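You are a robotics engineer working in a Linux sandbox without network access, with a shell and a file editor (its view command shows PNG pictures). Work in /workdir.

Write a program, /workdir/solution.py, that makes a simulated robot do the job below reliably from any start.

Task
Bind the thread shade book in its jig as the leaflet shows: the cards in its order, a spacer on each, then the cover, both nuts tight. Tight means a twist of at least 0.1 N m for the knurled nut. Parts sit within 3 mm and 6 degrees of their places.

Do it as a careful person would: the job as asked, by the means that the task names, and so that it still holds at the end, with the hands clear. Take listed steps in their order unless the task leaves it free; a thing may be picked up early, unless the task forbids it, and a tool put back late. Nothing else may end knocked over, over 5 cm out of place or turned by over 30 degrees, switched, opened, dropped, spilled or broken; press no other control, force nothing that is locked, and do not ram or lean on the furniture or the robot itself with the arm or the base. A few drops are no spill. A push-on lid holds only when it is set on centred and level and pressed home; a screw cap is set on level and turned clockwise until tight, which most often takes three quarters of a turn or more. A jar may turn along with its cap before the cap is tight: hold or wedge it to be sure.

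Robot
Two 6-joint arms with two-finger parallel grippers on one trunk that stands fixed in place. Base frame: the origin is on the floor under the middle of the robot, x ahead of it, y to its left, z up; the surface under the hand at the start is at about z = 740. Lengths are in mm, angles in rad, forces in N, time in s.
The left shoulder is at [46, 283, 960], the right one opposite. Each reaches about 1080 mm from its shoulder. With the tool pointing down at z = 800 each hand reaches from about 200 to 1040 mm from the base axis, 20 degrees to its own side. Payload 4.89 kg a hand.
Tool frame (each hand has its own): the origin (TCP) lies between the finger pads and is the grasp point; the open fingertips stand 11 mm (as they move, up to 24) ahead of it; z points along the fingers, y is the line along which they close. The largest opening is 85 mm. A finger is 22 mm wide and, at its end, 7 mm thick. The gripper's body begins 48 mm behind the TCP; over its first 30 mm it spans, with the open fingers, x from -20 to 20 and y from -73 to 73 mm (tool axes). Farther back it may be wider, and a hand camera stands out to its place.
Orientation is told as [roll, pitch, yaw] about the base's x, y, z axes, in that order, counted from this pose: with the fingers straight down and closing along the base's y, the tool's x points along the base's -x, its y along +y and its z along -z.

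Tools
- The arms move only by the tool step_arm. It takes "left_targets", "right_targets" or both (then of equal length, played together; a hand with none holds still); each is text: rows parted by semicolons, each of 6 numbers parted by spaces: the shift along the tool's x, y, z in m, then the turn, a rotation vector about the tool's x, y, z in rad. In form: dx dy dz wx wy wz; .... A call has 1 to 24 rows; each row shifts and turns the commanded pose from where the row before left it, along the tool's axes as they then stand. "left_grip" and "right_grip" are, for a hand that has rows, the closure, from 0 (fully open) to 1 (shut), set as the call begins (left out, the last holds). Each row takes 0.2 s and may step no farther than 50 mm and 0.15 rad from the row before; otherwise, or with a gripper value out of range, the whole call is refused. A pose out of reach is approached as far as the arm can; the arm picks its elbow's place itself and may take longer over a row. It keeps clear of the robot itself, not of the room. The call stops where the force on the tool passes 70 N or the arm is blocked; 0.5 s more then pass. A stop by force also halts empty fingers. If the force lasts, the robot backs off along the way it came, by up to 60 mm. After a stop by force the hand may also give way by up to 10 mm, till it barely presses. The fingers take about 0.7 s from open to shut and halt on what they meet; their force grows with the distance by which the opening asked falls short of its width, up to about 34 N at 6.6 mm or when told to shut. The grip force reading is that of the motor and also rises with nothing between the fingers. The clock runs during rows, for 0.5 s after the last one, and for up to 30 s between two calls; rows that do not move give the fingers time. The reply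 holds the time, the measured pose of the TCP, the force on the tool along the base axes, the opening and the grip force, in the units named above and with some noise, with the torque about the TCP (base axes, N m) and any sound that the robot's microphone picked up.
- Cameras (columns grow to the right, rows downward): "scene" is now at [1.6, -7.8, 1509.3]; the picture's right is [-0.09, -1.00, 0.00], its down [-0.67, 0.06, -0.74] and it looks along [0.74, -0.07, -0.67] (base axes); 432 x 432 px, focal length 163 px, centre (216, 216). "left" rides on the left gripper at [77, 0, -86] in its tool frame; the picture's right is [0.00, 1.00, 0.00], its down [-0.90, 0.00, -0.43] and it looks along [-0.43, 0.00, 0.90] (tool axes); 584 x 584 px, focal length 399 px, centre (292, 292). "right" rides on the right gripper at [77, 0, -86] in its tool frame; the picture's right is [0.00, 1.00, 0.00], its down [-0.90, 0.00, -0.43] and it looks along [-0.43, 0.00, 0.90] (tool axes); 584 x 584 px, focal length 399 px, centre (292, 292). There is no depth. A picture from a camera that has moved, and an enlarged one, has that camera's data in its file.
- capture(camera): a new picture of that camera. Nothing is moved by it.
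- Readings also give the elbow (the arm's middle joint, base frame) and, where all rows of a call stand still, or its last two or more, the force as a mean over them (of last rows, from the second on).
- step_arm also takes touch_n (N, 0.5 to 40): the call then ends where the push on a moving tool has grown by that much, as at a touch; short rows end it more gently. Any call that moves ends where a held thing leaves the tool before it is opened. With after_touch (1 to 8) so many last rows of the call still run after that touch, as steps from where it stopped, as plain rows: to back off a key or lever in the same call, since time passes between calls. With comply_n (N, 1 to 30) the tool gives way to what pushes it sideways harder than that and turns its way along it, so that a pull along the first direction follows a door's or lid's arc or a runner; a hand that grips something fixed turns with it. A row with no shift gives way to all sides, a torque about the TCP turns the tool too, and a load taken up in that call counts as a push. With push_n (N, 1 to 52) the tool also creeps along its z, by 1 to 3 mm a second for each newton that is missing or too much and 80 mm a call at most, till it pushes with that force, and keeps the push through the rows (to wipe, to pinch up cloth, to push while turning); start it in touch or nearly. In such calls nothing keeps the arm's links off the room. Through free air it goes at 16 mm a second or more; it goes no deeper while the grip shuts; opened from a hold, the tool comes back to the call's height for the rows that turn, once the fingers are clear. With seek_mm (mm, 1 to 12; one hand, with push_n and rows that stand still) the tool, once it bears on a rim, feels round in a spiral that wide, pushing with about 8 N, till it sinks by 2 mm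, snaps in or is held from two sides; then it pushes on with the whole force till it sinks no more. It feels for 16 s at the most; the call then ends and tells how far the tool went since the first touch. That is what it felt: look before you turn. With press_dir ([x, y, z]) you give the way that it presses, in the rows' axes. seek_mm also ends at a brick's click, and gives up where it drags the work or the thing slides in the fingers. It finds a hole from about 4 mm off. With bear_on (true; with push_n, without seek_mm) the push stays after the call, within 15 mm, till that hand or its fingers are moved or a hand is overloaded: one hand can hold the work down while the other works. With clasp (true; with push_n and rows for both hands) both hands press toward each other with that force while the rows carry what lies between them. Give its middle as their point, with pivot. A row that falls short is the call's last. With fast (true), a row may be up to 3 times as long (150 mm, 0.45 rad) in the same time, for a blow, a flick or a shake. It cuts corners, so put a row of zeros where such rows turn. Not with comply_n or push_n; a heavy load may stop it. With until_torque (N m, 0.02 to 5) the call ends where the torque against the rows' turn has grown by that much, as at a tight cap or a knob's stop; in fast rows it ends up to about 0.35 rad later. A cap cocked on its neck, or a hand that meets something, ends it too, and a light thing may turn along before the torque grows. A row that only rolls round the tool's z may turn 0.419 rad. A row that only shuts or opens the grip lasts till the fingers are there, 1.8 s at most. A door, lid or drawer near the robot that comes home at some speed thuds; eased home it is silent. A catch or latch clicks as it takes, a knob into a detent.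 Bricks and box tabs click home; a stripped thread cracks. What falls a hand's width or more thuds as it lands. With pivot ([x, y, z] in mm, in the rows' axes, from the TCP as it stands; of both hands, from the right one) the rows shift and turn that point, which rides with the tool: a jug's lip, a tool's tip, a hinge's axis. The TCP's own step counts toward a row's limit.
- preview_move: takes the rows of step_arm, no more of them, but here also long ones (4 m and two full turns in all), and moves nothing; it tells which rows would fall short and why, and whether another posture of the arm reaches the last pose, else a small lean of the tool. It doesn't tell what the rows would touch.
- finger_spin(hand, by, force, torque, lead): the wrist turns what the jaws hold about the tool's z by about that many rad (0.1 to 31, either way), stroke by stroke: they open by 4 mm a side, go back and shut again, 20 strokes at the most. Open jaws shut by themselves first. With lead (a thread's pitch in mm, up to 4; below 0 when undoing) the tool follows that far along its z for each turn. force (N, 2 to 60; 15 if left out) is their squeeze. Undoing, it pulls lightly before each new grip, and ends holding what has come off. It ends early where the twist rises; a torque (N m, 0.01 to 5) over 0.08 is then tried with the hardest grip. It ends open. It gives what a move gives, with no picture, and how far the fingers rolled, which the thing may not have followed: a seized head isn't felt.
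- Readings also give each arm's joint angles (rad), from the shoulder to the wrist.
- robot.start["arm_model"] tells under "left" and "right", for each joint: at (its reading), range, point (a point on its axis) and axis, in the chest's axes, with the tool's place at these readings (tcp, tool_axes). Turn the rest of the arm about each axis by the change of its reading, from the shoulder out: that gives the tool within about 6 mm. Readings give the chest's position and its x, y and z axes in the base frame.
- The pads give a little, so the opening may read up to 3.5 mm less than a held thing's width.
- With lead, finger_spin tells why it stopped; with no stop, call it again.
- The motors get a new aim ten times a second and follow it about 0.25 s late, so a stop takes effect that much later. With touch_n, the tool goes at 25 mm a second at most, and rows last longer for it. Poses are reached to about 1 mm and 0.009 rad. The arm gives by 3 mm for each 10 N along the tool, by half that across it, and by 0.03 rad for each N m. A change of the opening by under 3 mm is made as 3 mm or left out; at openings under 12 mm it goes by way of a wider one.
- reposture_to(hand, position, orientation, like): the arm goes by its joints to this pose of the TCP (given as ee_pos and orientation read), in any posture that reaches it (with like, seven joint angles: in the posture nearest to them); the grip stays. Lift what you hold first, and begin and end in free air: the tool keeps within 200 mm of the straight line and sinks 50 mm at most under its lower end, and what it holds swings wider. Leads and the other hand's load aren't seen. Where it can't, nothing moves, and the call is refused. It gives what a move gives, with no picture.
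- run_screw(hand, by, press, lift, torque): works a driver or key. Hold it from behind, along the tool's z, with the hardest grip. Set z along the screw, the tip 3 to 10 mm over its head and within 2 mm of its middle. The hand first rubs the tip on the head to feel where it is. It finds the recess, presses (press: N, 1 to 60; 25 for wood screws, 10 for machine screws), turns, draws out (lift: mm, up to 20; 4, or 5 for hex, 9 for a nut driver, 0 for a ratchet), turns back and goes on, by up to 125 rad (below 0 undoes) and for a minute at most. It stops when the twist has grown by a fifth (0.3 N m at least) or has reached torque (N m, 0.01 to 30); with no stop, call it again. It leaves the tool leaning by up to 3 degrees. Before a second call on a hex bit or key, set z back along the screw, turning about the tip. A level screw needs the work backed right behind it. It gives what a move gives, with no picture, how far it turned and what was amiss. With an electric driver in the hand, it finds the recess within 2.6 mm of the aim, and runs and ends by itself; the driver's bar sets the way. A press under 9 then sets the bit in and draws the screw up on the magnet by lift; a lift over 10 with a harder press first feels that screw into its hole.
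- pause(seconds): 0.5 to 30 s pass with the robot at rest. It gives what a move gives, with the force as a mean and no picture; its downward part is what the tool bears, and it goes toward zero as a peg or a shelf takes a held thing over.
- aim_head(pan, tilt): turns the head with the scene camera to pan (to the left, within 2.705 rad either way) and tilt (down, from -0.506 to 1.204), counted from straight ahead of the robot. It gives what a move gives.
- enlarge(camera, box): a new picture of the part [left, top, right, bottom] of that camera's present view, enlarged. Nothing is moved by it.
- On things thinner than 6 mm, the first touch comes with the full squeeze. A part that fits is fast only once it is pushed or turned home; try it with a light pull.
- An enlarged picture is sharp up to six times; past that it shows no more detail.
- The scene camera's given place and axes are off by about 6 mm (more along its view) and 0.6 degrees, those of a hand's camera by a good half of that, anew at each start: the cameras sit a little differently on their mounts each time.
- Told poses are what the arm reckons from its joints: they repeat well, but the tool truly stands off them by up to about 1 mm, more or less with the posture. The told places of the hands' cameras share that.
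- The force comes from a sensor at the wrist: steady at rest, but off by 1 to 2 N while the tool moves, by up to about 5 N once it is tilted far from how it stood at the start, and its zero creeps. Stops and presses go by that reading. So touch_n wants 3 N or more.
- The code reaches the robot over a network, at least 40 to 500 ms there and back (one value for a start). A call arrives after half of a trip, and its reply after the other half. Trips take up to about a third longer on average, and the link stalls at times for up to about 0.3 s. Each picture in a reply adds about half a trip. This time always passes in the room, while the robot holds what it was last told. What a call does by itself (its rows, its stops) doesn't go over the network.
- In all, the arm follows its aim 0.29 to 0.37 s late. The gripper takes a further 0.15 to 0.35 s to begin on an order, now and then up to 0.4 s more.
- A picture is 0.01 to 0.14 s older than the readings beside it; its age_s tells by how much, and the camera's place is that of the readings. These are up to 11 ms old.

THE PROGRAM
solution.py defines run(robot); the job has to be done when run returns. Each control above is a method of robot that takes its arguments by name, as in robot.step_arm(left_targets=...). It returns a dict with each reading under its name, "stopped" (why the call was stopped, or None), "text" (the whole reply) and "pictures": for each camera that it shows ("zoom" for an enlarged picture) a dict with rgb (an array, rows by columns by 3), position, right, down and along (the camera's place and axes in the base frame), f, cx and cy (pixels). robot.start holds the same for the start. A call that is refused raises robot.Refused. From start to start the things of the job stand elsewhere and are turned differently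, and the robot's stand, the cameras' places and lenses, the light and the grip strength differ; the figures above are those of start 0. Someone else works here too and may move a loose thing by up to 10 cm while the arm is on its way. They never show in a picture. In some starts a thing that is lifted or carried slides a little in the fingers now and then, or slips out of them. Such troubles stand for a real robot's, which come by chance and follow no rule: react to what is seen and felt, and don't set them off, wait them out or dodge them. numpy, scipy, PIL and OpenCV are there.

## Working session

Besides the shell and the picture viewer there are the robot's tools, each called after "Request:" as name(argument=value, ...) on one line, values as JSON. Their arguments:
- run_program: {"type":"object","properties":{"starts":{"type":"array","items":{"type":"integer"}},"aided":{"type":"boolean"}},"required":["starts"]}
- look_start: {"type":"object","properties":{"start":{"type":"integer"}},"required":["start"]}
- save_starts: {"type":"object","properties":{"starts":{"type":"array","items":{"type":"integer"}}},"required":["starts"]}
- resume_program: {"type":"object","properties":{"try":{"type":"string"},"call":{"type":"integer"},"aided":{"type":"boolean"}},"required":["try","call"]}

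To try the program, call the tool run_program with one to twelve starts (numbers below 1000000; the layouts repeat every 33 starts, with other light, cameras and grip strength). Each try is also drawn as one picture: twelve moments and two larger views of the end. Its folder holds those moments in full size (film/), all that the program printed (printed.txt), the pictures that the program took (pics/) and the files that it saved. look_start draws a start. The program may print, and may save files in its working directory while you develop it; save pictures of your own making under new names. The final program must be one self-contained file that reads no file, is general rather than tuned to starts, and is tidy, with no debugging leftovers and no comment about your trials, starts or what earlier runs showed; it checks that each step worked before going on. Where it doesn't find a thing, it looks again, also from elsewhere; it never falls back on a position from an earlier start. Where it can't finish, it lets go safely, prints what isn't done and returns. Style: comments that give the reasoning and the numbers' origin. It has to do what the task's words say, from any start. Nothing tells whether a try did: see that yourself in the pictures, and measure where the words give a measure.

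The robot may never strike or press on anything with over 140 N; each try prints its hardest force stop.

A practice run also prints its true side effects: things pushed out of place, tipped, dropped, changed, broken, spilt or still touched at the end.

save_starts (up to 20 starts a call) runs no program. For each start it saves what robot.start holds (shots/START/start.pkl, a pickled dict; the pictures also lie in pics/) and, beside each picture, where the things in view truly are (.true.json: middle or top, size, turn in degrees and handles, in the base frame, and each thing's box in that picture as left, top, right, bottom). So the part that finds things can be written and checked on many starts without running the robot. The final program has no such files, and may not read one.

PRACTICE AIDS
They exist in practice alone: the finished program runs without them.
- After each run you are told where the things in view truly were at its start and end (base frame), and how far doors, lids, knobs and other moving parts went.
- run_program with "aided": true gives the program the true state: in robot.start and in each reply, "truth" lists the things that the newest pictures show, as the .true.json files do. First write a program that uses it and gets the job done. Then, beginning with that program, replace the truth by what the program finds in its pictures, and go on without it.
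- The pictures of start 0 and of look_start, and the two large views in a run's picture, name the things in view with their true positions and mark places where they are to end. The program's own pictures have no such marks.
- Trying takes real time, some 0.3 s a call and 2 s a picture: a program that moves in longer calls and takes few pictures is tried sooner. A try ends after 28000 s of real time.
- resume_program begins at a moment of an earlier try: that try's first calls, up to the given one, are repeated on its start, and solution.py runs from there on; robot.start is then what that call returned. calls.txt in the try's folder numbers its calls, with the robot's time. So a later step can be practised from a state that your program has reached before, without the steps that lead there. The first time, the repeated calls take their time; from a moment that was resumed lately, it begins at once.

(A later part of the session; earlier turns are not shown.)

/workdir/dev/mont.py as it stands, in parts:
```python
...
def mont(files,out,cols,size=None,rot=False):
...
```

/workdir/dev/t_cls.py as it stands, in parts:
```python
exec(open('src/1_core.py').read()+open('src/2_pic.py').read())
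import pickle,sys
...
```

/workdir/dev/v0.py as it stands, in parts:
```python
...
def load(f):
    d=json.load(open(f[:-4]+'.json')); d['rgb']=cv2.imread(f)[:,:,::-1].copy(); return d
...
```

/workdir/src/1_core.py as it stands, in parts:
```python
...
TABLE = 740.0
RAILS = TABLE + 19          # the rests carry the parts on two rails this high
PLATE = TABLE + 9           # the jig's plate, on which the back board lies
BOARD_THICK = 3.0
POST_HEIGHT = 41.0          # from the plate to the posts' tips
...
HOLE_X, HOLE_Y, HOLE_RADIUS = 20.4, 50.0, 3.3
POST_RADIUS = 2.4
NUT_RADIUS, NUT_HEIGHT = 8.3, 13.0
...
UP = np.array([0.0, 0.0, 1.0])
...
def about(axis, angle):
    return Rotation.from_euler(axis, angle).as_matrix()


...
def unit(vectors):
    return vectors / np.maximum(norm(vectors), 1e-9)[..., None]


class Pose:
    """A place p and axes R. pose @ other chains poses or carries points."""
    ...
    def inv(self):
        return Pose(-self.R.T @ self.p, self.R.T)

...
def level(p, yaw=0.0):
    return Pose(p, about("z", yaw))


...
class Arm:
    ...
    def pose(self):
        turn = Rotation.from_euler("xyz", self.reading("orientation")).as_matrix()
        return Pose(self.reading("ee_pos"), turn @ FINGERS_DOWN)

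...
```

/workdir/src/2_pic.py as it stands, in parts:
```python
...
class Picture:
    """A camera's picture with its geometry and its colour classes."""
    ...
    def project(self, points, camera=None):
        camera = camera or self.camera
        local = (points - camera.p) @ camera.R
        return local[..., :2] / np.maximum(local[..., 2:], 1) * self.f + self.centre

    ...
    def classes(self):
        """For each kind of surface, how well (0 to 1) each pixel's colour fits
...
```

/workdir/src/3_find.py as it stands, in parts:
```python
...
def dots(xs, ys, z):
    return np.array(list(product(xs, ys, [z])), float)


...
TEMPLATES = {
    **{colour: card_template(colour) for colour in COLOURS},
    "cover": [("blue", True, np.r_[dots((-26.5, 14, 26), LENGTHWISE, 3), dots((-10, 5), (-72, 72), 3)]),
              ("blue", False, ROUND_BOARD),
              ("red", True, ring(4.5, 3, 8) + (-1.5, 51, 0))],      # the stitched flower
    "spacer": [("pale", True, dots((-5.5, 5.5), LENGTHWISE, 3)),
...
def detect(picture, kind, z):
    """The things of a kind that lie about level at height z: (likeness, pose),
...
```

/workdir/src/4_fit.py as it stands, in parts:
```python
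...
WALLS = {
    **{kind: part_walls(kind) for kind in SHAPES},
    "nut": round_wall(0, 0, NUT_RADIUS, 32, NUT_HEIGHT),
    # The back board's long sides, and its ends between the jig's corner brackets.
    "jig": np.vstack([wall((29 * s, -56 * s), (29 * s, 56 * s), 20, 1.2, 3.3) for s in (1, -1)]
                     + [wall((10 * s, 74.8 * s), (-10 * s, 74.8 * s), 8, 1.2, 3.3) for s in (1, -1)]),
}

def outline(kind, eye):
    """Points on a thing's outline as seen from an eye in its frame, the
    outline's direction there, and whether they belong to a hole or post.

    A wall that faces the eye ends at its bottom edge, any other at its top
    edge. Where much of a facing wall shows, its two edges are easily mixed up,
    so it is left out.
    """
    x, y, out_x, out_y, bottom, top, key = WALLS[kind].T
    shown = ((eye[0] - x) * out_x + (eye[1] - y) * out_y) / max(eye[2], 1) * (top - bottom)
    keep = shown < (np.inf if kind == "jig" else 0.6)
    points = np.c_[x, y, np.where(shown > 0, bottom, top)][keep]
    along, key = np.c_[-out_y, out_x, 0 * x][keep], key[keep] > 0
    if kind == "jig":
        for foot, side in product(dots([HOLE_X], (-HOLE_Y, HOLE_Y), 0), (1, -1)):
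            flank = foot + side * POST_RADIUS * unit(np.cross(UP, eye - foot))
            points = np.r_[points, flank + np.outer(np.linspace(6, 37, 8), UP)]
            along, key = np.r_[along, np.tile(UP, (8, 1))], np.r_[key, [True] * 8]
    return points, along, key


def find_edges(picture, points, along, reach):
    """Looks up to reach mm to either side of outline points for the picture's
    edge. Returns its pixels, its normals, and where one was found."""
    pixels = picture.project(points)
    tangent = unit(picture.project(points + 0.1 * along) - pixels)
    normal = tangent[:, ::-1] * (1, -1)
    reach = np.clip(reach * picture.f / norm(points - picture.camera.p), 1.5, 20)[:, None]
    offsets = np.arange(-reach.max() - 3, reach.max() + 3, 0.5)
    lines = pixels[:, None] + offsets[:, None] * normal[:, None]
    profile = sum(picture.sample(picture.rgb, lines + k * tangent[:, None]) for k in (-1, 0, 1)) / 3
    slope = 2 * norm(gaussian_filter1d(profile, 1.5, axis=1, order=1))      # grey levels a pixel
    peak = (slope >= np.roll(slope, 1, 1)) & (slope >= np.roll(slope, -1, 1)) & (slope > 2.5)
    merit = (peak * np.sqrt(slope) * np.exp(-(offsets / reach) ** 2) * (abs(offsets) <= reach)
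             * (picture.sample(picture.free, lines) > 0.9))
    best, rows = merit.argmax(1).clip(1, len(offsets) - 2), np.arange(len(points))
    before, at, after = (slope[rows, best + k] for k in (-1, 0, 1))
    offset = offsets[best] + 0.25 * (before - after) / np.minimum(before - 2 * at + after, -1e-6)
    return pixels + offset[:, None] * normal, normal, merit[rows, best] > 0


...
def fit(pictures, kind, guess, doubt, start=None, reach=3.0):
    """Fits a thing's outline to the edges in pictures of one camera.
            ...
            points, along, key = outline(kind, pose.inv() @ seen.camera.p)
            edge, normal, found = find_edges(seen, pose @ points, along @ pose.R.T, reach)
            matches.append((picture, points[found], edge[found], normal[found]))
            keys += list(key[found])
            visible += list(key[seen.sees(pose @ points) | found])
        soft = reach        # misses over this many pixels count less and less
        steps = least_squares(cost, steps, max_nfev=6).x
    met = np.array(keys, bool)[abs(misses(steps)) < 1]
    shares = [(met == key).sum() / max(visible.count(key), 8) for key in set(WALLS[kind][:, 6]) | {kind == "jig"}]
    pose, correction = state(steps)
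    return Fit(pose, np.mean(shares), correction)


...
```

```bash
cd /workdir; cut -c1-230 runs/011_start6/trace.txt | sed 's/  */ /g' | grep -v "^\S* \S* > \(confirm\|thread\|seated\|pick\)" | head -120
```

```text
[2 8] > find_jig
[4 11] measure pic4 jig <810.7,76.0,748.3 y3.135 t0.055> sh 0.61 d [-1.7 -0.9 2.6] [-2. 55. -5.]
[4 11] measure pic4 jig <810.4,75.3,746.3 y-0.005 t0.008> sh 0.97 d [1.5 0.2 0.6] [-8. -2. -4.]
[4 11] < find_jig <810.4,75.3,749.0 y-0.005 t0.000>
[4 11] > calibrate L <810.4,75.3,749.0 y-0.005 t0.000>
[13 29] < calibrate True {L:<811.3,79.7,749.5 y-0.007 t0.000>} [ 0.8 4.7 -3.3]
[13 29] > calibrate R <810.4,75.3,749.0 y-0.005 t0.000>
[23 49] < calibrate True {L:<811.3,79.7,749.5 y-0.007 t0.000> R:<811.3,79.7,749.0 y-0.010 t0.000>} [-3.2 1.6 4.5]
[23 49] > survey (spacer,cover,red,yellow,green,blue,purple,nut)
[36 72] measure pic27 spacer <877.4,-303.5,759.2 y0.227 t0.064> sh 1.00 d [-0.4 1.8 1.3] [-29. 57. -6.]
[36 72] measure pic27 spacer <828.7,-314.9,758.8 y0.228 t0.033> sh 1.00 d [-0. 1. -8.6] [ -5. -32. -8.]
[36 72] measure pic27 spacer <779.7,-326.3,757.9 y0.223 t0.030> sh 0.99 d [-0.9 1.8 -3. ] [21. 21. -3.]
[36 72] measure pic32 cover <844.7,329.0,760.0 y-0.061 t0.051> sh 1.00 d [0.8 0.9 4.3] [-27. -43. 4.]
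[36 72] measure pic34 cover <844.1,329.5,760.5 y-0.061 t0.011> sh 1.00 d [0.5 2.2 2.9] [ 4. -10. -3.]
[36 72] measure pic32 yellow <939.1,323.2,761.4 y-0.065 t0.028> sh 1.00 d [-0.5 -1.2 7.6] [-19. -20. -7.]
[36 72] measure pic34 yellow <938.7,324.0,761.5 y-0.062 t0.027> sh 0.97 d [-0.4 2. 7.3] [ -1. -27. -5.]
[36 72] measure pic34 blue <749.7,335.7,760.8 y-0.064 t0.043> sh 0.98 d [1.8 2.2 7.4] [ 7. -42. 2.]
[36 72] measure pic32 blue <750.1,334.7,759.2 y-0.057 t0.052> sh 0.99 d [ 1.1 -3.9 9.2] [-16. -49. 17.]
[36 72] < survey None {spacer:(<877.4,-303.5,759.2 y0.227 t0.064>,<828.7,-314.9,759.0 y0.228 t0.000>,<779.7,-326.3,759.0 y0.223 t0.000>) cover:(<844.7,329.0,759.0 y-0.061 t0.000>) red:() yellow:(<939.1,323.2,759.0 y-0.065 t0.000>)
[36 72] > add red
[36 72] > survey (red)
[49 90] measure pic45 red <850.1,-101.7,759.9 y0.018 t0.005> sh 0.99 d [ 0.3 -0.9 1.8] [-1. -4. 4.]
[49 90] < survey None {spacer:(<877.4,-303.5,759.2 y0.227 t0.064>,<828.7,-314.9,759.0 y0.228 t0.000>,<779.7,-326.3,759.0 y0.223 t0.000>) cover:(<844.7,329.0,759.0 y-0.061 t0.000>) red:(<850.1,-101.7,759.0 y0.018 t0.000>) yellow:(<
[51 94] measure pic51 red <849.4,-101.4,758.9 y0.019 t0.011> sh 0.96 d [-0.7 0.4 -0.1] [ -3. -11. 1.]
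[51 94] < confirm <849.4,-101.4,759.0 y0.019 t0.000>
[53 97] step_arm r (849.30,-111.40,775.20) F (0.30,0.30,0.60) gap 66.40 
[54 99] step_arm r (849.20,-111.40,775.20) F (0.50,0.20,0.40) gap 57.90 
[54 99] < pick (R,<10.0,0.0,16.2 y-1.571 t3.140>)
[56 102] measure pic56 red <810.9,80.6,803.8 y-0.009 t0.015> sh 0.85 d [-0.4 0.6 -0.7] [ -5. -16. -2.]
[61 110] step_arm r (812.00,68.80,774.60) F (-0.40,0.60,-0.30) gap 57.90 
[62 110] measure pic62 red <811.3,79.3,758.0 y-0.008 t0.007> sh 0.88 d [ 0. -0.3 0.2] [0. 4. 1.]
[62 110] < thread True
[66 114] measure pic66 red <811.3,79.1,752.9 y-0.009 t0.012> sh 0.89 d [ 0. -0.6 0.9] [ -6. -10. 1.]
[66 114] < seated True
[66 114] < add None
[66 114] > add spacer
[68 117] measure pic68 spacer <779.4,-326.3,758.9 y0.229 t0.011> sh 1.00 d [-0.3 0. -0.1] [-9. 7. 6.]
[68 117] < confirm <779.4,-326.3,759.0 y0.229 t0.000>
[70 120] step_arm r (782.10,-340.30,781.40) F (-0.30,0.60,0.70) gap 24.30 
[71 121] step_arm r (782.10,-340.30,781.30) F (-0.20,0.50,0.90) gap 16.80 
[71 121] < pick (R,<10.2,0.0,24.4 y-1.569 t2.971>)
[73 126] measure pic73 spacer <831.4,79.7,803.9 y-0.018 t0.005> sh 0.94 d [-0.4 -0.2 -0.4] [-5. -3. -7.]
[75 129] step_arm r (831.80,65.20,783.80) F (-0.30,0.40,1.60) gap 16.80 
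[76 129] measure pic76 spacer <831.5,79.6,761.5 y-0.011 t0.007> sh 0.79 d [0.1 0.2 0.2] [ 4. -5. -1.]
[76 129] < thread True
[80 135] measure pic80 spacer <831.9,79.4,755.1 y-0.011 t0.006> sh 0.97 d [ 0.2 -0.1 1.1] [ 3. -5. -1.]
[80 135] < seated True
[80 135] < add None
[80 135] > add yellow
[83 142] measure pic83 yellow <938.0,324.8,759.7 y-0.061 t0.020> sh 0.96 d [-1.2 1.6 0.7] [ -7. -18. 4.]
[83 142] < confirm <938.0,324.8,759.0 y-0.061 t0.000>
[85 144] step_arm l (938.80,334.70,774.20) F (0.10,0.30,0.50) gap 66.40 
[86 147] step_arm l (939.20,334.40,775.40) F (-0.30,0.60,3.00) gap 57.90 
[86 147] < pick (L,<9.6,0.0,16.4 y1.567 t3.140>)
[88 150] measure pic88 yellow <810.8,79.7,804.3 y-0.015 t0.003> sh 0.91 d [-0.3 0.4 0.6] [ 3. -1. -7.]
[90 153] step_arm l (812.30,88.90,797.40) F (-0.20,-0.20,1.10) gap 57.90 STOP stopped in row 5 (left hand): the force on the tool changed by as much as was asked; the commanded pose now lies on the row's line, as far along as t
[91 153] measure pic91 yellow <811.9,79.2,781.6 y-0.008 t0.002> sh 0.80 d [-0.1 -0.4 -0. ] [-2. 2. 0.]
[91 153] < thread True
[95 159] measure pic95 yellow <812.0,78.9,758.5 y-0.008 t0.017> sh 0.85 d [ 0.7 -0.8 1. ] [ -4. -16. -1.]
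[95 159] < seated True
[95 159] < add None
[95 159] > add spacer
[98 165] measure pic98 spacer <828.3,-314.6,758.7 y0.229 t0.016> sh 1.00 d [-0.4 0.4 -0.3] [ 8. 14. 1.]
[98 165] < confirm <828.3,-314.6,759.0 y0.229 t0.000>
[100 168] step_arm r (831.30,-327.70,781.10) F (-0.30,-0.30,0.90) gap 25.30 
[101 169] step_arm r (831.30,-327.70,781.10) F (-0.50,-0.20,0.90) gap 17.30 
[101 169] < pick (R,<9.3,0.0,24.1 y-1.569 t2.964>)
[103 174] measure pic103 spacer <829.5,80.8,803.6 y-0.012 t0.006> sh 0.95 d [-0.5 0.5 -0.1] [-7. 3. -4.]
[108 180] step_arm r (832.00,65.80,788.00) F (-0.30,0.20,0.70) gap 16.80 
[109 180] measure pic109 spacer <831.6,79.7,765.9 y-0.014 t0.014> sh 0.82 d [ 0. -0.2 0. ] [ 7. -12. -0.]
[109 180] < thread True
[113 186] measure pic113 spacer <830.4,79.5,759.6 y-0.010 t0.003> sh 0.97 d [-1.2 -0.1 0.6] [ 1. -2. -0.]
[113 186] < seated True
[113 186] < add None
[113 186] > add green
[113 186] > survey (green)
[126 202] measure pic115 green <755.3,-103.8,759.1 y0.020 t0.037> sh 0.99 d [ 3.9 -1. 14.2] [ -2. -37. 3.]
[126 202] < survey None {spacer:(<877.4,-303.5,759.2 y0.227 t0.064>) cover:(<844.7,329.0,759.0 y-0.061 t0.000>) red:() yellow:() green:(<755.3,-103.8,759.0 y0.020 t0.000>) blue:(<749.7,335.7,759.0 y-0.064 t0.000>) purple:() nut:(<
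[129 208] measure pic129 green <754.3,-103.8,758.9 y0.020 t0.008> sh 0.97 d [-1. 0. -0.1] [-2. -8. 0.]
[129 208] < confirm <754.3,-103.8,759.0 y0.020 t0.000>
[131 211] step_arm r (754.20,-113.90,775.40) F (-0.30,-0.60,-0.10) gap 66.40 
[132 213] step_arm r (754.90,-113.70,775.40) F (1.10,0.20,0.90) gap 57.90 
[132 213] < pick (R,<9.9,0.0,16.4 y-1.568 t3.139>)
[134 216] measure pic134 green <810.7,79.8,803.2 y-0.011 t0.002> sh 0.92 d [-0.2 0.1 -0.2] [-6. 0. -4.]
[136 218] step_arm r (811.70,69.50,797.70) F (0.10,0.90,1.80) gap 57.90 STOP stopped in row 5 (right hand): the force on the tool changed by as much as was asked; the commanded pose now lies on the row's line, as far along as t
[137 218] measure pic137 green <811.5,79.7,780.9 y-0.010 t0.007> sh 0.83 d [-0.1 0.1 -0.2] [-2. 0. 0.]
[137 218] < thread True
[141 224] measure pic141 green <811.6,79.5,762.9 y-0.007 t0.014> sh 0.85 d [ 0.4 -0.3 0.9] [ 1. -14. 3.]
[141 224] < seated True
[141 224] < add None
[141 224] > add spacer
[143 227] measure pic143 spacer <876.7,-302.3,758.8 y0.230 t0.029> sh 1.00 d [-0.4 1.4 -0.4] [ 27. -28. 4.]
[143 227] < confirm <876.7,-302.3,759.0 y0.230 t0.000>
[145 229] step_arm r (880.00,-315.90,781.30) F (-0.20,0.30,0.40) gap 25.30 
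[146 231] step_arm r (879.90,-315.90,781.30) F (-0.20,0.50,0.50) gap 16.80 
[146 231] < pick (R,<9.8,0.0,24.4 y-1.570 t2.964>)
[148 235] measure pic148 spacer <831.2,79.7,803.5 y-0.013 t0.012> sh 0.89 d [-0.2 0.1 -0.4] [-7. -6. -6.]
[150 238] step_arm r (832.40,65.60,802.70) F (-0.30,-0.60,0.70) gap 16.80 STOP stopped in row 5 (right hand): the force on the tool changed by as much as was asked; the commanded pose now lies on the row's line, as far along as
[151 238] measure pic151 spacer <832.2,79.8,781.0 y-0.016 t0.020> sh 0.85 d [-0. 0. 1.] [23. -6. -3.]
[151 238] < thread True
[155 243] measure pic155 spacer <831.6,79.2,764.5 y-0.003 t0.009> sh 0.91 d [-0. -0.3 0.5] [-1. -9. 7.]
[155 243] < seated True
[155 243] < add None
[155 243] > add blue
[158 250] measure pic158 blue <748.5,335.9,759.3 y-0.063 t0.009> sh 0.99 d [-1.2 0.1 0.3] [-4. -8. 1.]
[158 250] < confirm <748.5,335.9,759.0 y-0.063 t0.000>
[160 253] step_arm l (749.70,345.20,776.20) F (-0.60,0.00,0.20) gap 65.90 
[161 255] step_arm l (749.70,345.80,776.00) F (-0.50,-0.70,2.30) gap 57.90 
[161 255] < pick (L,<9.9,0.0,17.1 y1.575 t3.135>)
[163 258] measure pic163 blue <810.8,80.4,805.4 y-0.012 t0.007> sh 0.94 d [-0.4 0.5 0.4] [-1. -2. -2.]
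[168 264] step_arm l (812.00,88.60,788.40) F (-0.40,0.00,-0.10) gap 57.90 
[169 264] measure pic169 blue <811.7,79.0,771.3 y-0.012 t0.004> sh 0.79 d [ 0.2 -0.2 -0.5] [-0. -0. -1.]
[169 264] < thread True
[173 270] measure pic173 blue <811.9,78.8,768.2 y-0.009 t0.007> sh 0.90 d [ 0.6 -0.9 0.8] [-6. -3. -2.]
[173 270] < seated True
[173 270] < add None
[173 270] > add spacer
[173 270] > survey (spacer)
[186 287] measure pic184 spacer <730.8,-337.5,756.7 y0.223 t0.013> sh 1.00 d [-1.8 -0.7 -5.2] [ 11. -8. -10.]
[186 287] < survey None {spacer:(<730.8,-337.5,759.0 y0.223 t0.000>) cover:(<844.7,329.0,759.0 y-0.061 t0.000>) red:() yellow:() green:() blue:() purple:() nut:(<893.1,88.1,740.0 y-0.050 t0.000>,<742.1,212.4,740.0 y-0.050 t0.000>)
```

```bash
cd /workdir; cut -c1-200 runs/011_start6/trace.txt | sed 's/  */ /g' | tail -n +150 | grep -v "^\S* \S* > " | head -30; cat >> dev/off.py <<'E'
class Run:
    """Pictures of a traced run, by call number."""
    def __init__(s,name):
        s.dir=sorted(glob.glob(f'runs/{name}*'))[-1] if not name.startswith('runs') else name
        s.info=pickle.load(open(s.dir+'/pics.pkl','rb'))
        files=[f for f in sorted(glob.glob(s.dir+'/pics/*.png'),key=lambda f:int(f.split('/')[-1].split('_')[0])) if not f.split('/')[-1].startswith('000') and f.endswith(('left.png','right.png'))]
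        s.files={d['n']:f for d,f in zip(s.info,files[-len(s.info):])}; s.by={d['n']:d for d in s.info}
    def pic(s,n):
        d=s.by[n]; p=Picture.__new__(Picture); p.rgb=cv2.imread(s.files[n])[:,:,::-1].astype(np.float32); p.f=d['f']; p.centre=d['c']; p.camera=Pose(*d['cam']); p.tool=Pose(*d['tool']); p.gap=d['gap']; p.white=d['white']; p.fits=d['fits']; p.n=n; return p
    def show(s,ns,out='/tmp/m.png',cols=4,size=400,crop=None,fits=True):
        ims=[]
        for n in ns:
            p=s.pic(n); im=cv2.resize(p.rgb[:,:,::-1].astype(np.uint8),None,fx=2,fy=2,interpolation=cv2.INTER_CUBIC)
            for kind,g,D,r,sh in (p.fits if fits else []):
                r=Pose(*r)
                for u in p.project(r@outline(kind,r.inv()@p.camera.p)[0]): cv2.circle(im,tuple(np.int32(np.clip((u+.5)*2,-99,9999))),2,(255,0,255),-1)
            if crop: im=im[crop[1]*2:crop[3]*2,crop[0]*2:crop[2]*2].copy()
            cv2.putText(im,str(n),(8,40),0,1.4,(0,0,255),2); ims.append(im)
        mont(ims,out,cols,size)
E
python3 - <<'E'
exec(open('dev/off.py').read())
r=Run('011'); print(list(r.by)); 
ims=[]
for n in (66,173):
    p=r.pic(n)
    for y in(129.5,29.5):
        u=p.project(np.array([831.7,y,778.])); x0,y0=np.int32(u); ims.append(cv2.resize(np.clip(p.rgb[max(y0-50,0):y0+50,x0-40:x0+40,::-1]*1.6,0,255).astype(np.uint8),(320,400),interpolation=cv2.INTER_CUBIC))
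z=cv2.imread('runs/006_start0/pics/066_zoom.png'); ims.append(cv2.resize(z,(400,400)))
mont(ims,'/tmp/m.png',5)
E
```

```text
[188 290] measure pic188 spacer <730.9,-338.1,758.8 y0.229 t0.021> sh 0.99 d [ 0. -0.7 -0.2] [-5. 20. 6.]
[188 290] < confirm <730.9,-338.1,759.0 y0.229 t0.000>
[190 293] step_arm r (734.20,-351.80,781.80) F (0.10,-0.40,0.00) gap 24.30 
[191 294] step_arm r (734.20,-351.70,781.80) F (0.00,-0.40,0.20) gap 17.30 
[191 294] < pick (R,<9.8,0.0,24.9 y-1.569 t2.968>)
[193 298] measure pic193 spacer <830.6,79.9,804.2 y-0.011 t0.007> sh 0.92 d [-0.5 0.5 -0.6] [-8. 3. -4.]
[198 305] step_arm r (832.40,64.60,804.10) F (0.50,1.00,0.50) gap 16.80 STOP stopped in row 4 (right hand): the force on the tool changed by as much as was asked; the commanded pose now lies on the
[199 305] measure pic199 spacer <831.9,79.4,782.3 y-0.006 t0.013> sh 0.88 d [-0. 0.1 1.5] [ 8. -10. -3.]
[199 305] < thread True
[203 309] measure pic203 spacer <832.0,78.6,780.5 y-0.006 t0.015> sh 0.88 d [ 0.4 -0.9 11.5] [ -3. -15. 3.]
[203 309] < seated False
[216 327] < survey None {spacer:() cover:(<844.7,329.0,759.0 y-0.061 t0.000>) red:() yellow:() green:() blue:() purple:() nut:(<893.1,88.1,740.0 y-0.050 t0.000>,<742.1,212.4,740.0 y-0.050 t0.000>)}
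[218 331] end
[4, 6, 8, 10, 13, 16, 18, 20, 23, 25, 27, 29, 32, 34, 36, 38, 40, 42, 45, 47, 49, 51, 56, 62, 66, 68, 73, 76, 80, 83, 88, 91, 95, 98, 103, 109, 113, 115, 117, 119, 122, 124, 126, 129, 134, 137, 141, 143, 148, 151, 155, 158, 163, 169, 173, 175, 177, 179, 182, 184, 186, 188, 193, 199, 203, 205, 207, 209, 212, 214, 216]
```

View /tmp/m.png

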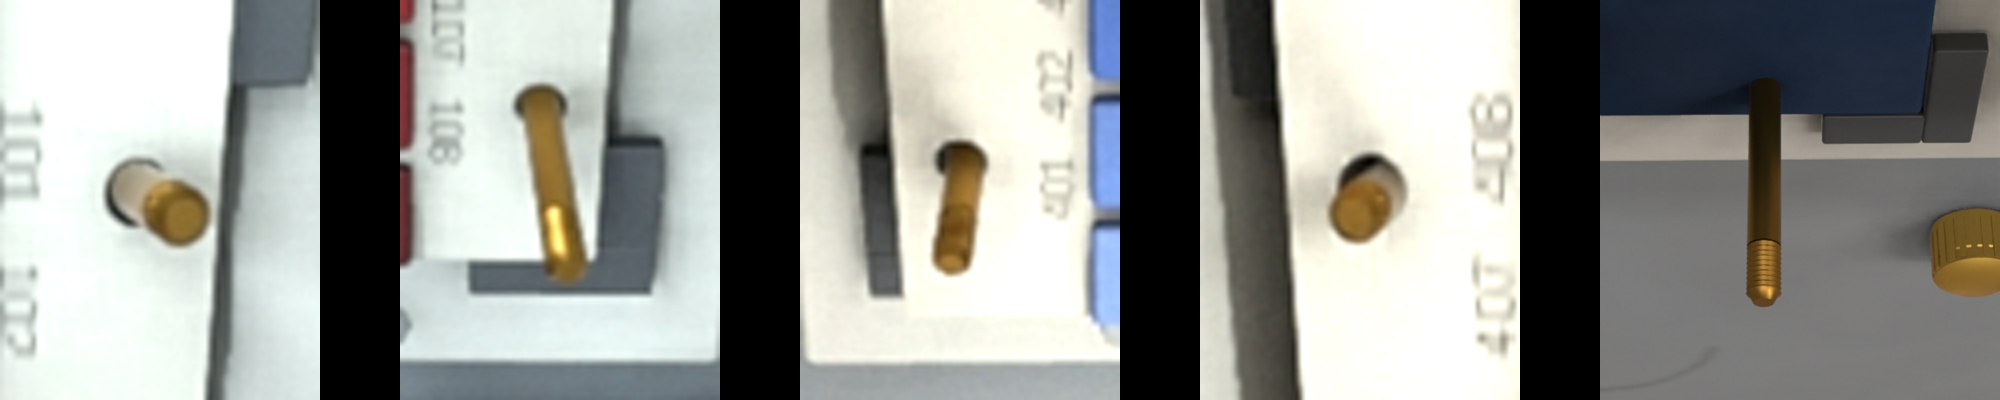

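```bash
cd /workdir; python3 - <<'E'
s=open('src/4_fit.py').read()
a=s.index('def outline'); b=s.index('def find_edges')
s=s[:a]+'''def post_outline(eye, bottom):
    """The two posts' flanks from a height up, and the far side of their tips,
    which are chamfered down to a radius of 1.5 mm over the last 2 mm."""
    points, along = [], []
    for foot in dots([HOLE_X], (-HOLE_Y, HOLE_Y), 0):
        sight = (foot - eye) * (1, 1, 0) / (eye[2] - POST_HEIGHT)
        for angle in np.linspace(-np.pi / 2, np.pi / 2, 9):
            out = about("z", angle) @ unit(sight)
            rims = [POST_RADIUS * out + (POST_HEIGHT - 2) * UP, 1.5 * out + POST_HEIGHT * UP]
            points.append(foot + max(rims, key=lambda rim: rim @ out + rim[2] * (sight @ out)))
            along.append(np.cross(UP, out))
        for side, z in product((1, -1), np.linspace(bottom, POST_HEIGHT - 3, 6)):
            points.append(foot + side * POST_RADIUS * unit(np.cross(UP, sight)) + z * UP)
            along.append(UP)
    return np.array(points), np.array(along), np.ones(len(points), bool)


def outline(kind, eye):
    """Points on a thing's outline as seen from an eye in its frame, the
    outline's direction there, and whether they belong to a hole or post.

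    A wall that faces the eye ends at its bottom edge, any other at its top
    edge. Where much of a facing wall shows, its two edges are easily mixed up,
    so it is left out.
    """
    if kind == "posts":
        return post_outline(eye, POST_HEIGHT - 6)
    x, y, out_x, out_y, bottom, top, key = WALLS[kind].T
    shown = ((eye[0] - x) * out_x + (eye[1] - y) * out_y) / max(eye[2], 1) * (top - bottom)
    lines = np.c_[x, y, np.where(shown > 0, bottom, top)], np.c_[-out_y, out_x, 0 * x], key > 0
    if kind == "jig":
        return [np.concatenate(pair) for pair in zip(lines, post_outline(eye, 8))]
    return [line[shown < 0.6] for line in lines]


'''+s[b:]
s=s.replace('''for key in set(WALLS[kind][:, 6]) | {kind == "jig"}]''','''for key in set(key)]''')
s=s.replace('''    shares = [(met == key).sum() / max(visible.count(key), 8) for key in set(key)]''','''    shares = [(met == flag).sum() / max(visible.count(flag), 8) for flag in set(key)]''')
s=s.replace("20, 1.2, 3.3)","20, 1.7, 3.9)").replace("8, 1.2, 3.3)","8, 1.7, 3.9)")
open('src/4_fit.py','w').write(s)
s=open('src/1_core.py').read().replace("BOARD_THICK = 3.0","BOARD_THICK = 4.0").replace("POST_RADIUS = 2.4","POST_RADIUS = 2.45")
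open('src/1_core.py','w').write(s)
E
python3 - <<'E'
exec(open('dev/off.py').read())
r=Run('011'); ims=[]
for n in (23,66,76,80,95,109,113,137,141,151,155,169,173,199,203):
    p=r.pic(n); J=level((811.3,79.7,749.3),-.008)
    f=fit([p],'posts',J,np.array([1,1,.01,.0001,.0001,.015]),reach=1.5)
    f2=fit([p],'posts',J,np.array([1,1,2,.0001,.0001,.015]),reach=1.5)
    print(n,r.by[n]['side'][0],f.pose.p,round(f.pose.yaw,3),round(f.share,2),'| z free',f2.pose.p,round(f2.share,2))
    if n in(23,66,95,151,199):
        for y in(50,-50):
            x0,y0=np.int32(p.project(f.pose@(HOLE_X,y,39))); im=cv2.resize(p.rgb[y0-20:y0+20,x0-20:x0+20,::-1].astype(np.uint8),None,fx=6,fy=6,interpolation=cv2.INTER_CUBIC)
            for u in p.project(f.pose@outline('posts',f.pose.inv()@p.camera.p)[0]): cv2.circle(im,tuple(np.int32((u-(x0-20,y0-20)+.5)*6)),2,(255,0,255),-1)
            ims.append(im)
mont(ims[::2]+ims[1::2],'/tmp/m.png',5)
E
```

```text
23 r [811.36  80.64 749.3 ] -0.009 0.43 | z free [811.13  80.6  749.66] 0.38
66 r [811.    79.63 749.3 ] -0.011 1.0 | z free [811.03  79.6  749.11] 1.0
76 r [810.71  80.04 749.3 ] -0.012 0.9 | z free [810.71  80.04 749.28] 0.9
80 r [810.96  79.84 749.3 ] -0.011 0.93 | z free [810.97  79.84 749.4 ] 0.88
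95 l [811.34  79.55 749.3 ] -0.006 1.0 | z free [811.33  79.53 749.41] 1.0
109 r [810.97  80.03 749.3 ] -0.011 0.95 | z free [810.97  80.01 749.12] 0.93
113 r [810.59  79.91 749.3 ] -0.013 0.98 | z free [810.59  79.89 749.21] 0.98
137 r [810.63  79.96 749.3 ] -0.013 0.95 | z free [810.68  79.88 749.03] 0.95
141 r [810.85  79.72 749.3 ] -0.011 1.0 | z free [810.87  79.7  749.14] 1.0
151 r [811.03  79.85 749.3 ] -0.013 0.93 | z free [811.04  79.9  749.42] 0.98
155 r [811.26  79.83 749.3 ] -0.014 1.0 | z free [811.25  79.81 749.22] 1.0
169 l [811.17  79.92 749.3 ] -0.007 1.0 | z free [811.2   79.96 749.15] 1.0
173 l [811.28  79.63 749.3 ] -0.008 0.88 | z free [811.27  79.62 749.37] 0.88
199 r [811.13  79.98 749.3 ] -0.014 0.88 | z free [811.12  79.96 749.2 ] 0.93
203 r [811.14  79.57 749.3 ] -0.012 0.9 | z free [811.12  79.61 749.52] 0.9
```

View /tmp/m.png

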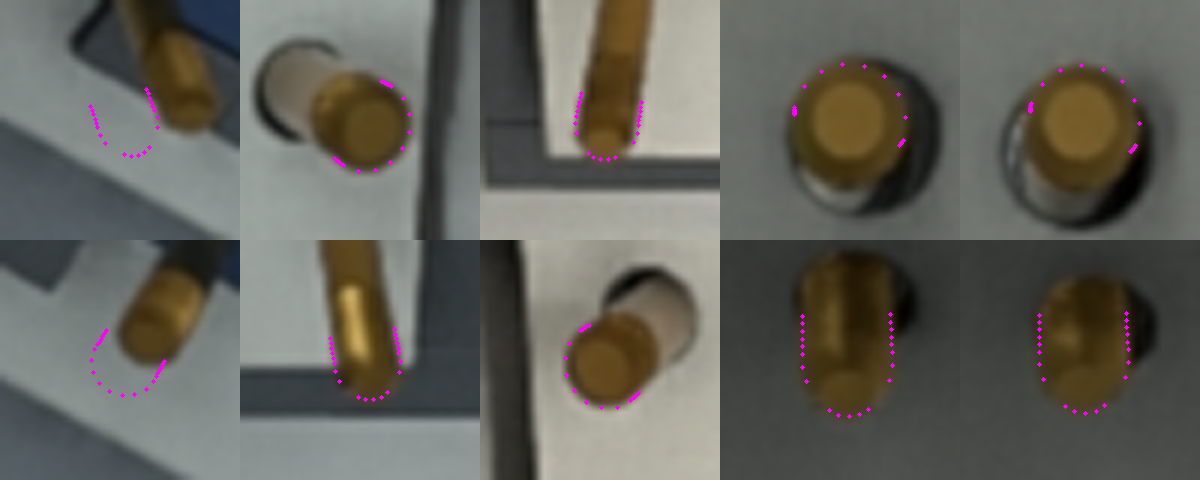

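```bash
cd /workdir; python3 - <<'E'
exec(open('dev/off.py').read())
r=Run('011')
for n in (13,23): print(n,r.pic(n).tool.p,r.pic(n).tool.yaw)
for n in (25,27,29,32,34,36):
    p=r.pic(n); print(n,p.camera.p,[(k[:3],round(sc,2),round(q.p[2])) for k in TEMPLATES if k!='jig' for sc,q in detect(p,k,TABLE if k=='nut' else RAILS-5) if sc>.45])
r.show([25,27,29,32,34,36],cols=6,size=320)
E
```

```text
13 [831.1  84.5 840. ] 1.5639940000010002
23 [814.9  67.6 863.9] 0.561
25 [756.27  19.28 969.  ] [('spa', np.float32(0.62), 762), ('spa', np.float32(0.62), 758), ('spa', np.float32(0.47), 744), ('nut', np.float32(1.0), 740)]
27 [ 854.87 -339.99 1166.04] [('red', np.float32(0.6), 756), ('gre', np.float32(0.6), 746), ('pur', np.float32(0.6), 750), ('spa', np.float32(1.0), 758), ('spa', np.float32(0.98), 767), ('spa', np.float32(0.83), 761), ('spa', np.float32(0.65), 762), ('spa', np.float32(0.5), 757)]
29 [ 812.95 -549.61 1163.14] [('spa', np.float32(0.64), 755), ('spa', np.float32(0.56), 757), ('spa', np.float32(0.53), 765)]
32 [ 858.12  260.7  1173.47] [('yel', np.float32(1.0), 754), ('blu', np.float32(0.75), 750), ('cov', np.float32(1.0), 756), ('spa', np.float32(0.62), 763), ('spa', np.float32(0.47), 754), ('nut', np.float32(1.0), 740), ('nut', np.float32(1.0), 740), ('nut', np.float32(0.49), 740), ('nut', np.float32(0.49), 740)]
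34 [ 858.61  441.8  1173.36] [('yel', np.float32(1.0), 754), ('blu', np.float32(1.0), 753), ('cov', np.float32(1.0), 758), ('nut', np.float32(1.0), 740)]
36 [ 816.01  621.92 1170.56] [('cov', np.float32(0.49), 761)]
```

View /tmp/m.png

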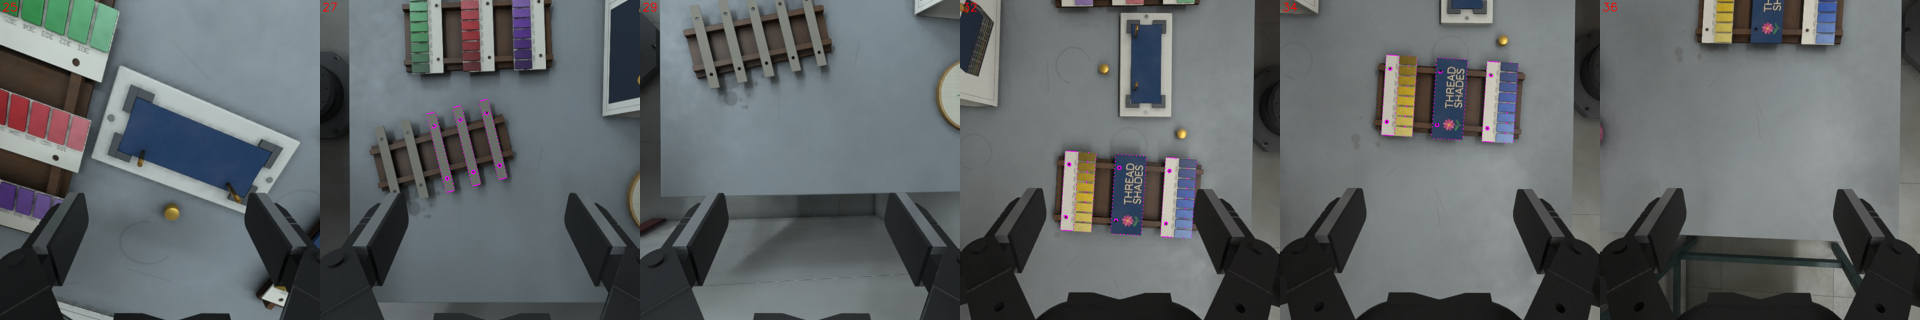

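```bash
cd /workdir; cat >> dev/off.py <<'E'
COL=dict(red=(0,0,255),yellow=(0,220,255),green=(0,200,0),blue=(255,60,0),purple=(200,0,160),pale=(255,255,255),table=(90,90,90))
def classim(p): return sum(p.classes[k][...,None]*np.array(c) for k,c in COL.items()).clip(0,255).astype(np.uint8)
def warm(p):
    b=(cv2.GaussianBlur(p.rgb,(0,0),1)+3)/(p.white+3); return np.log(b[...,0]/b[...,2])
E
python3 - <<'E'
exec(open('dev/off.py').read())
r=Run('011'); ims=[]
for n in (27,29):
    p=r.pic(n); ims+=[classim(p),cv2.applyColorMap(np.uint8(np.clip(warm(p)*500+80,0,255)),cv2.COLORMAP_TURBO)]
mont(ims,'/tmp/m.png',4,440)
E
```

```text
(no output)
```

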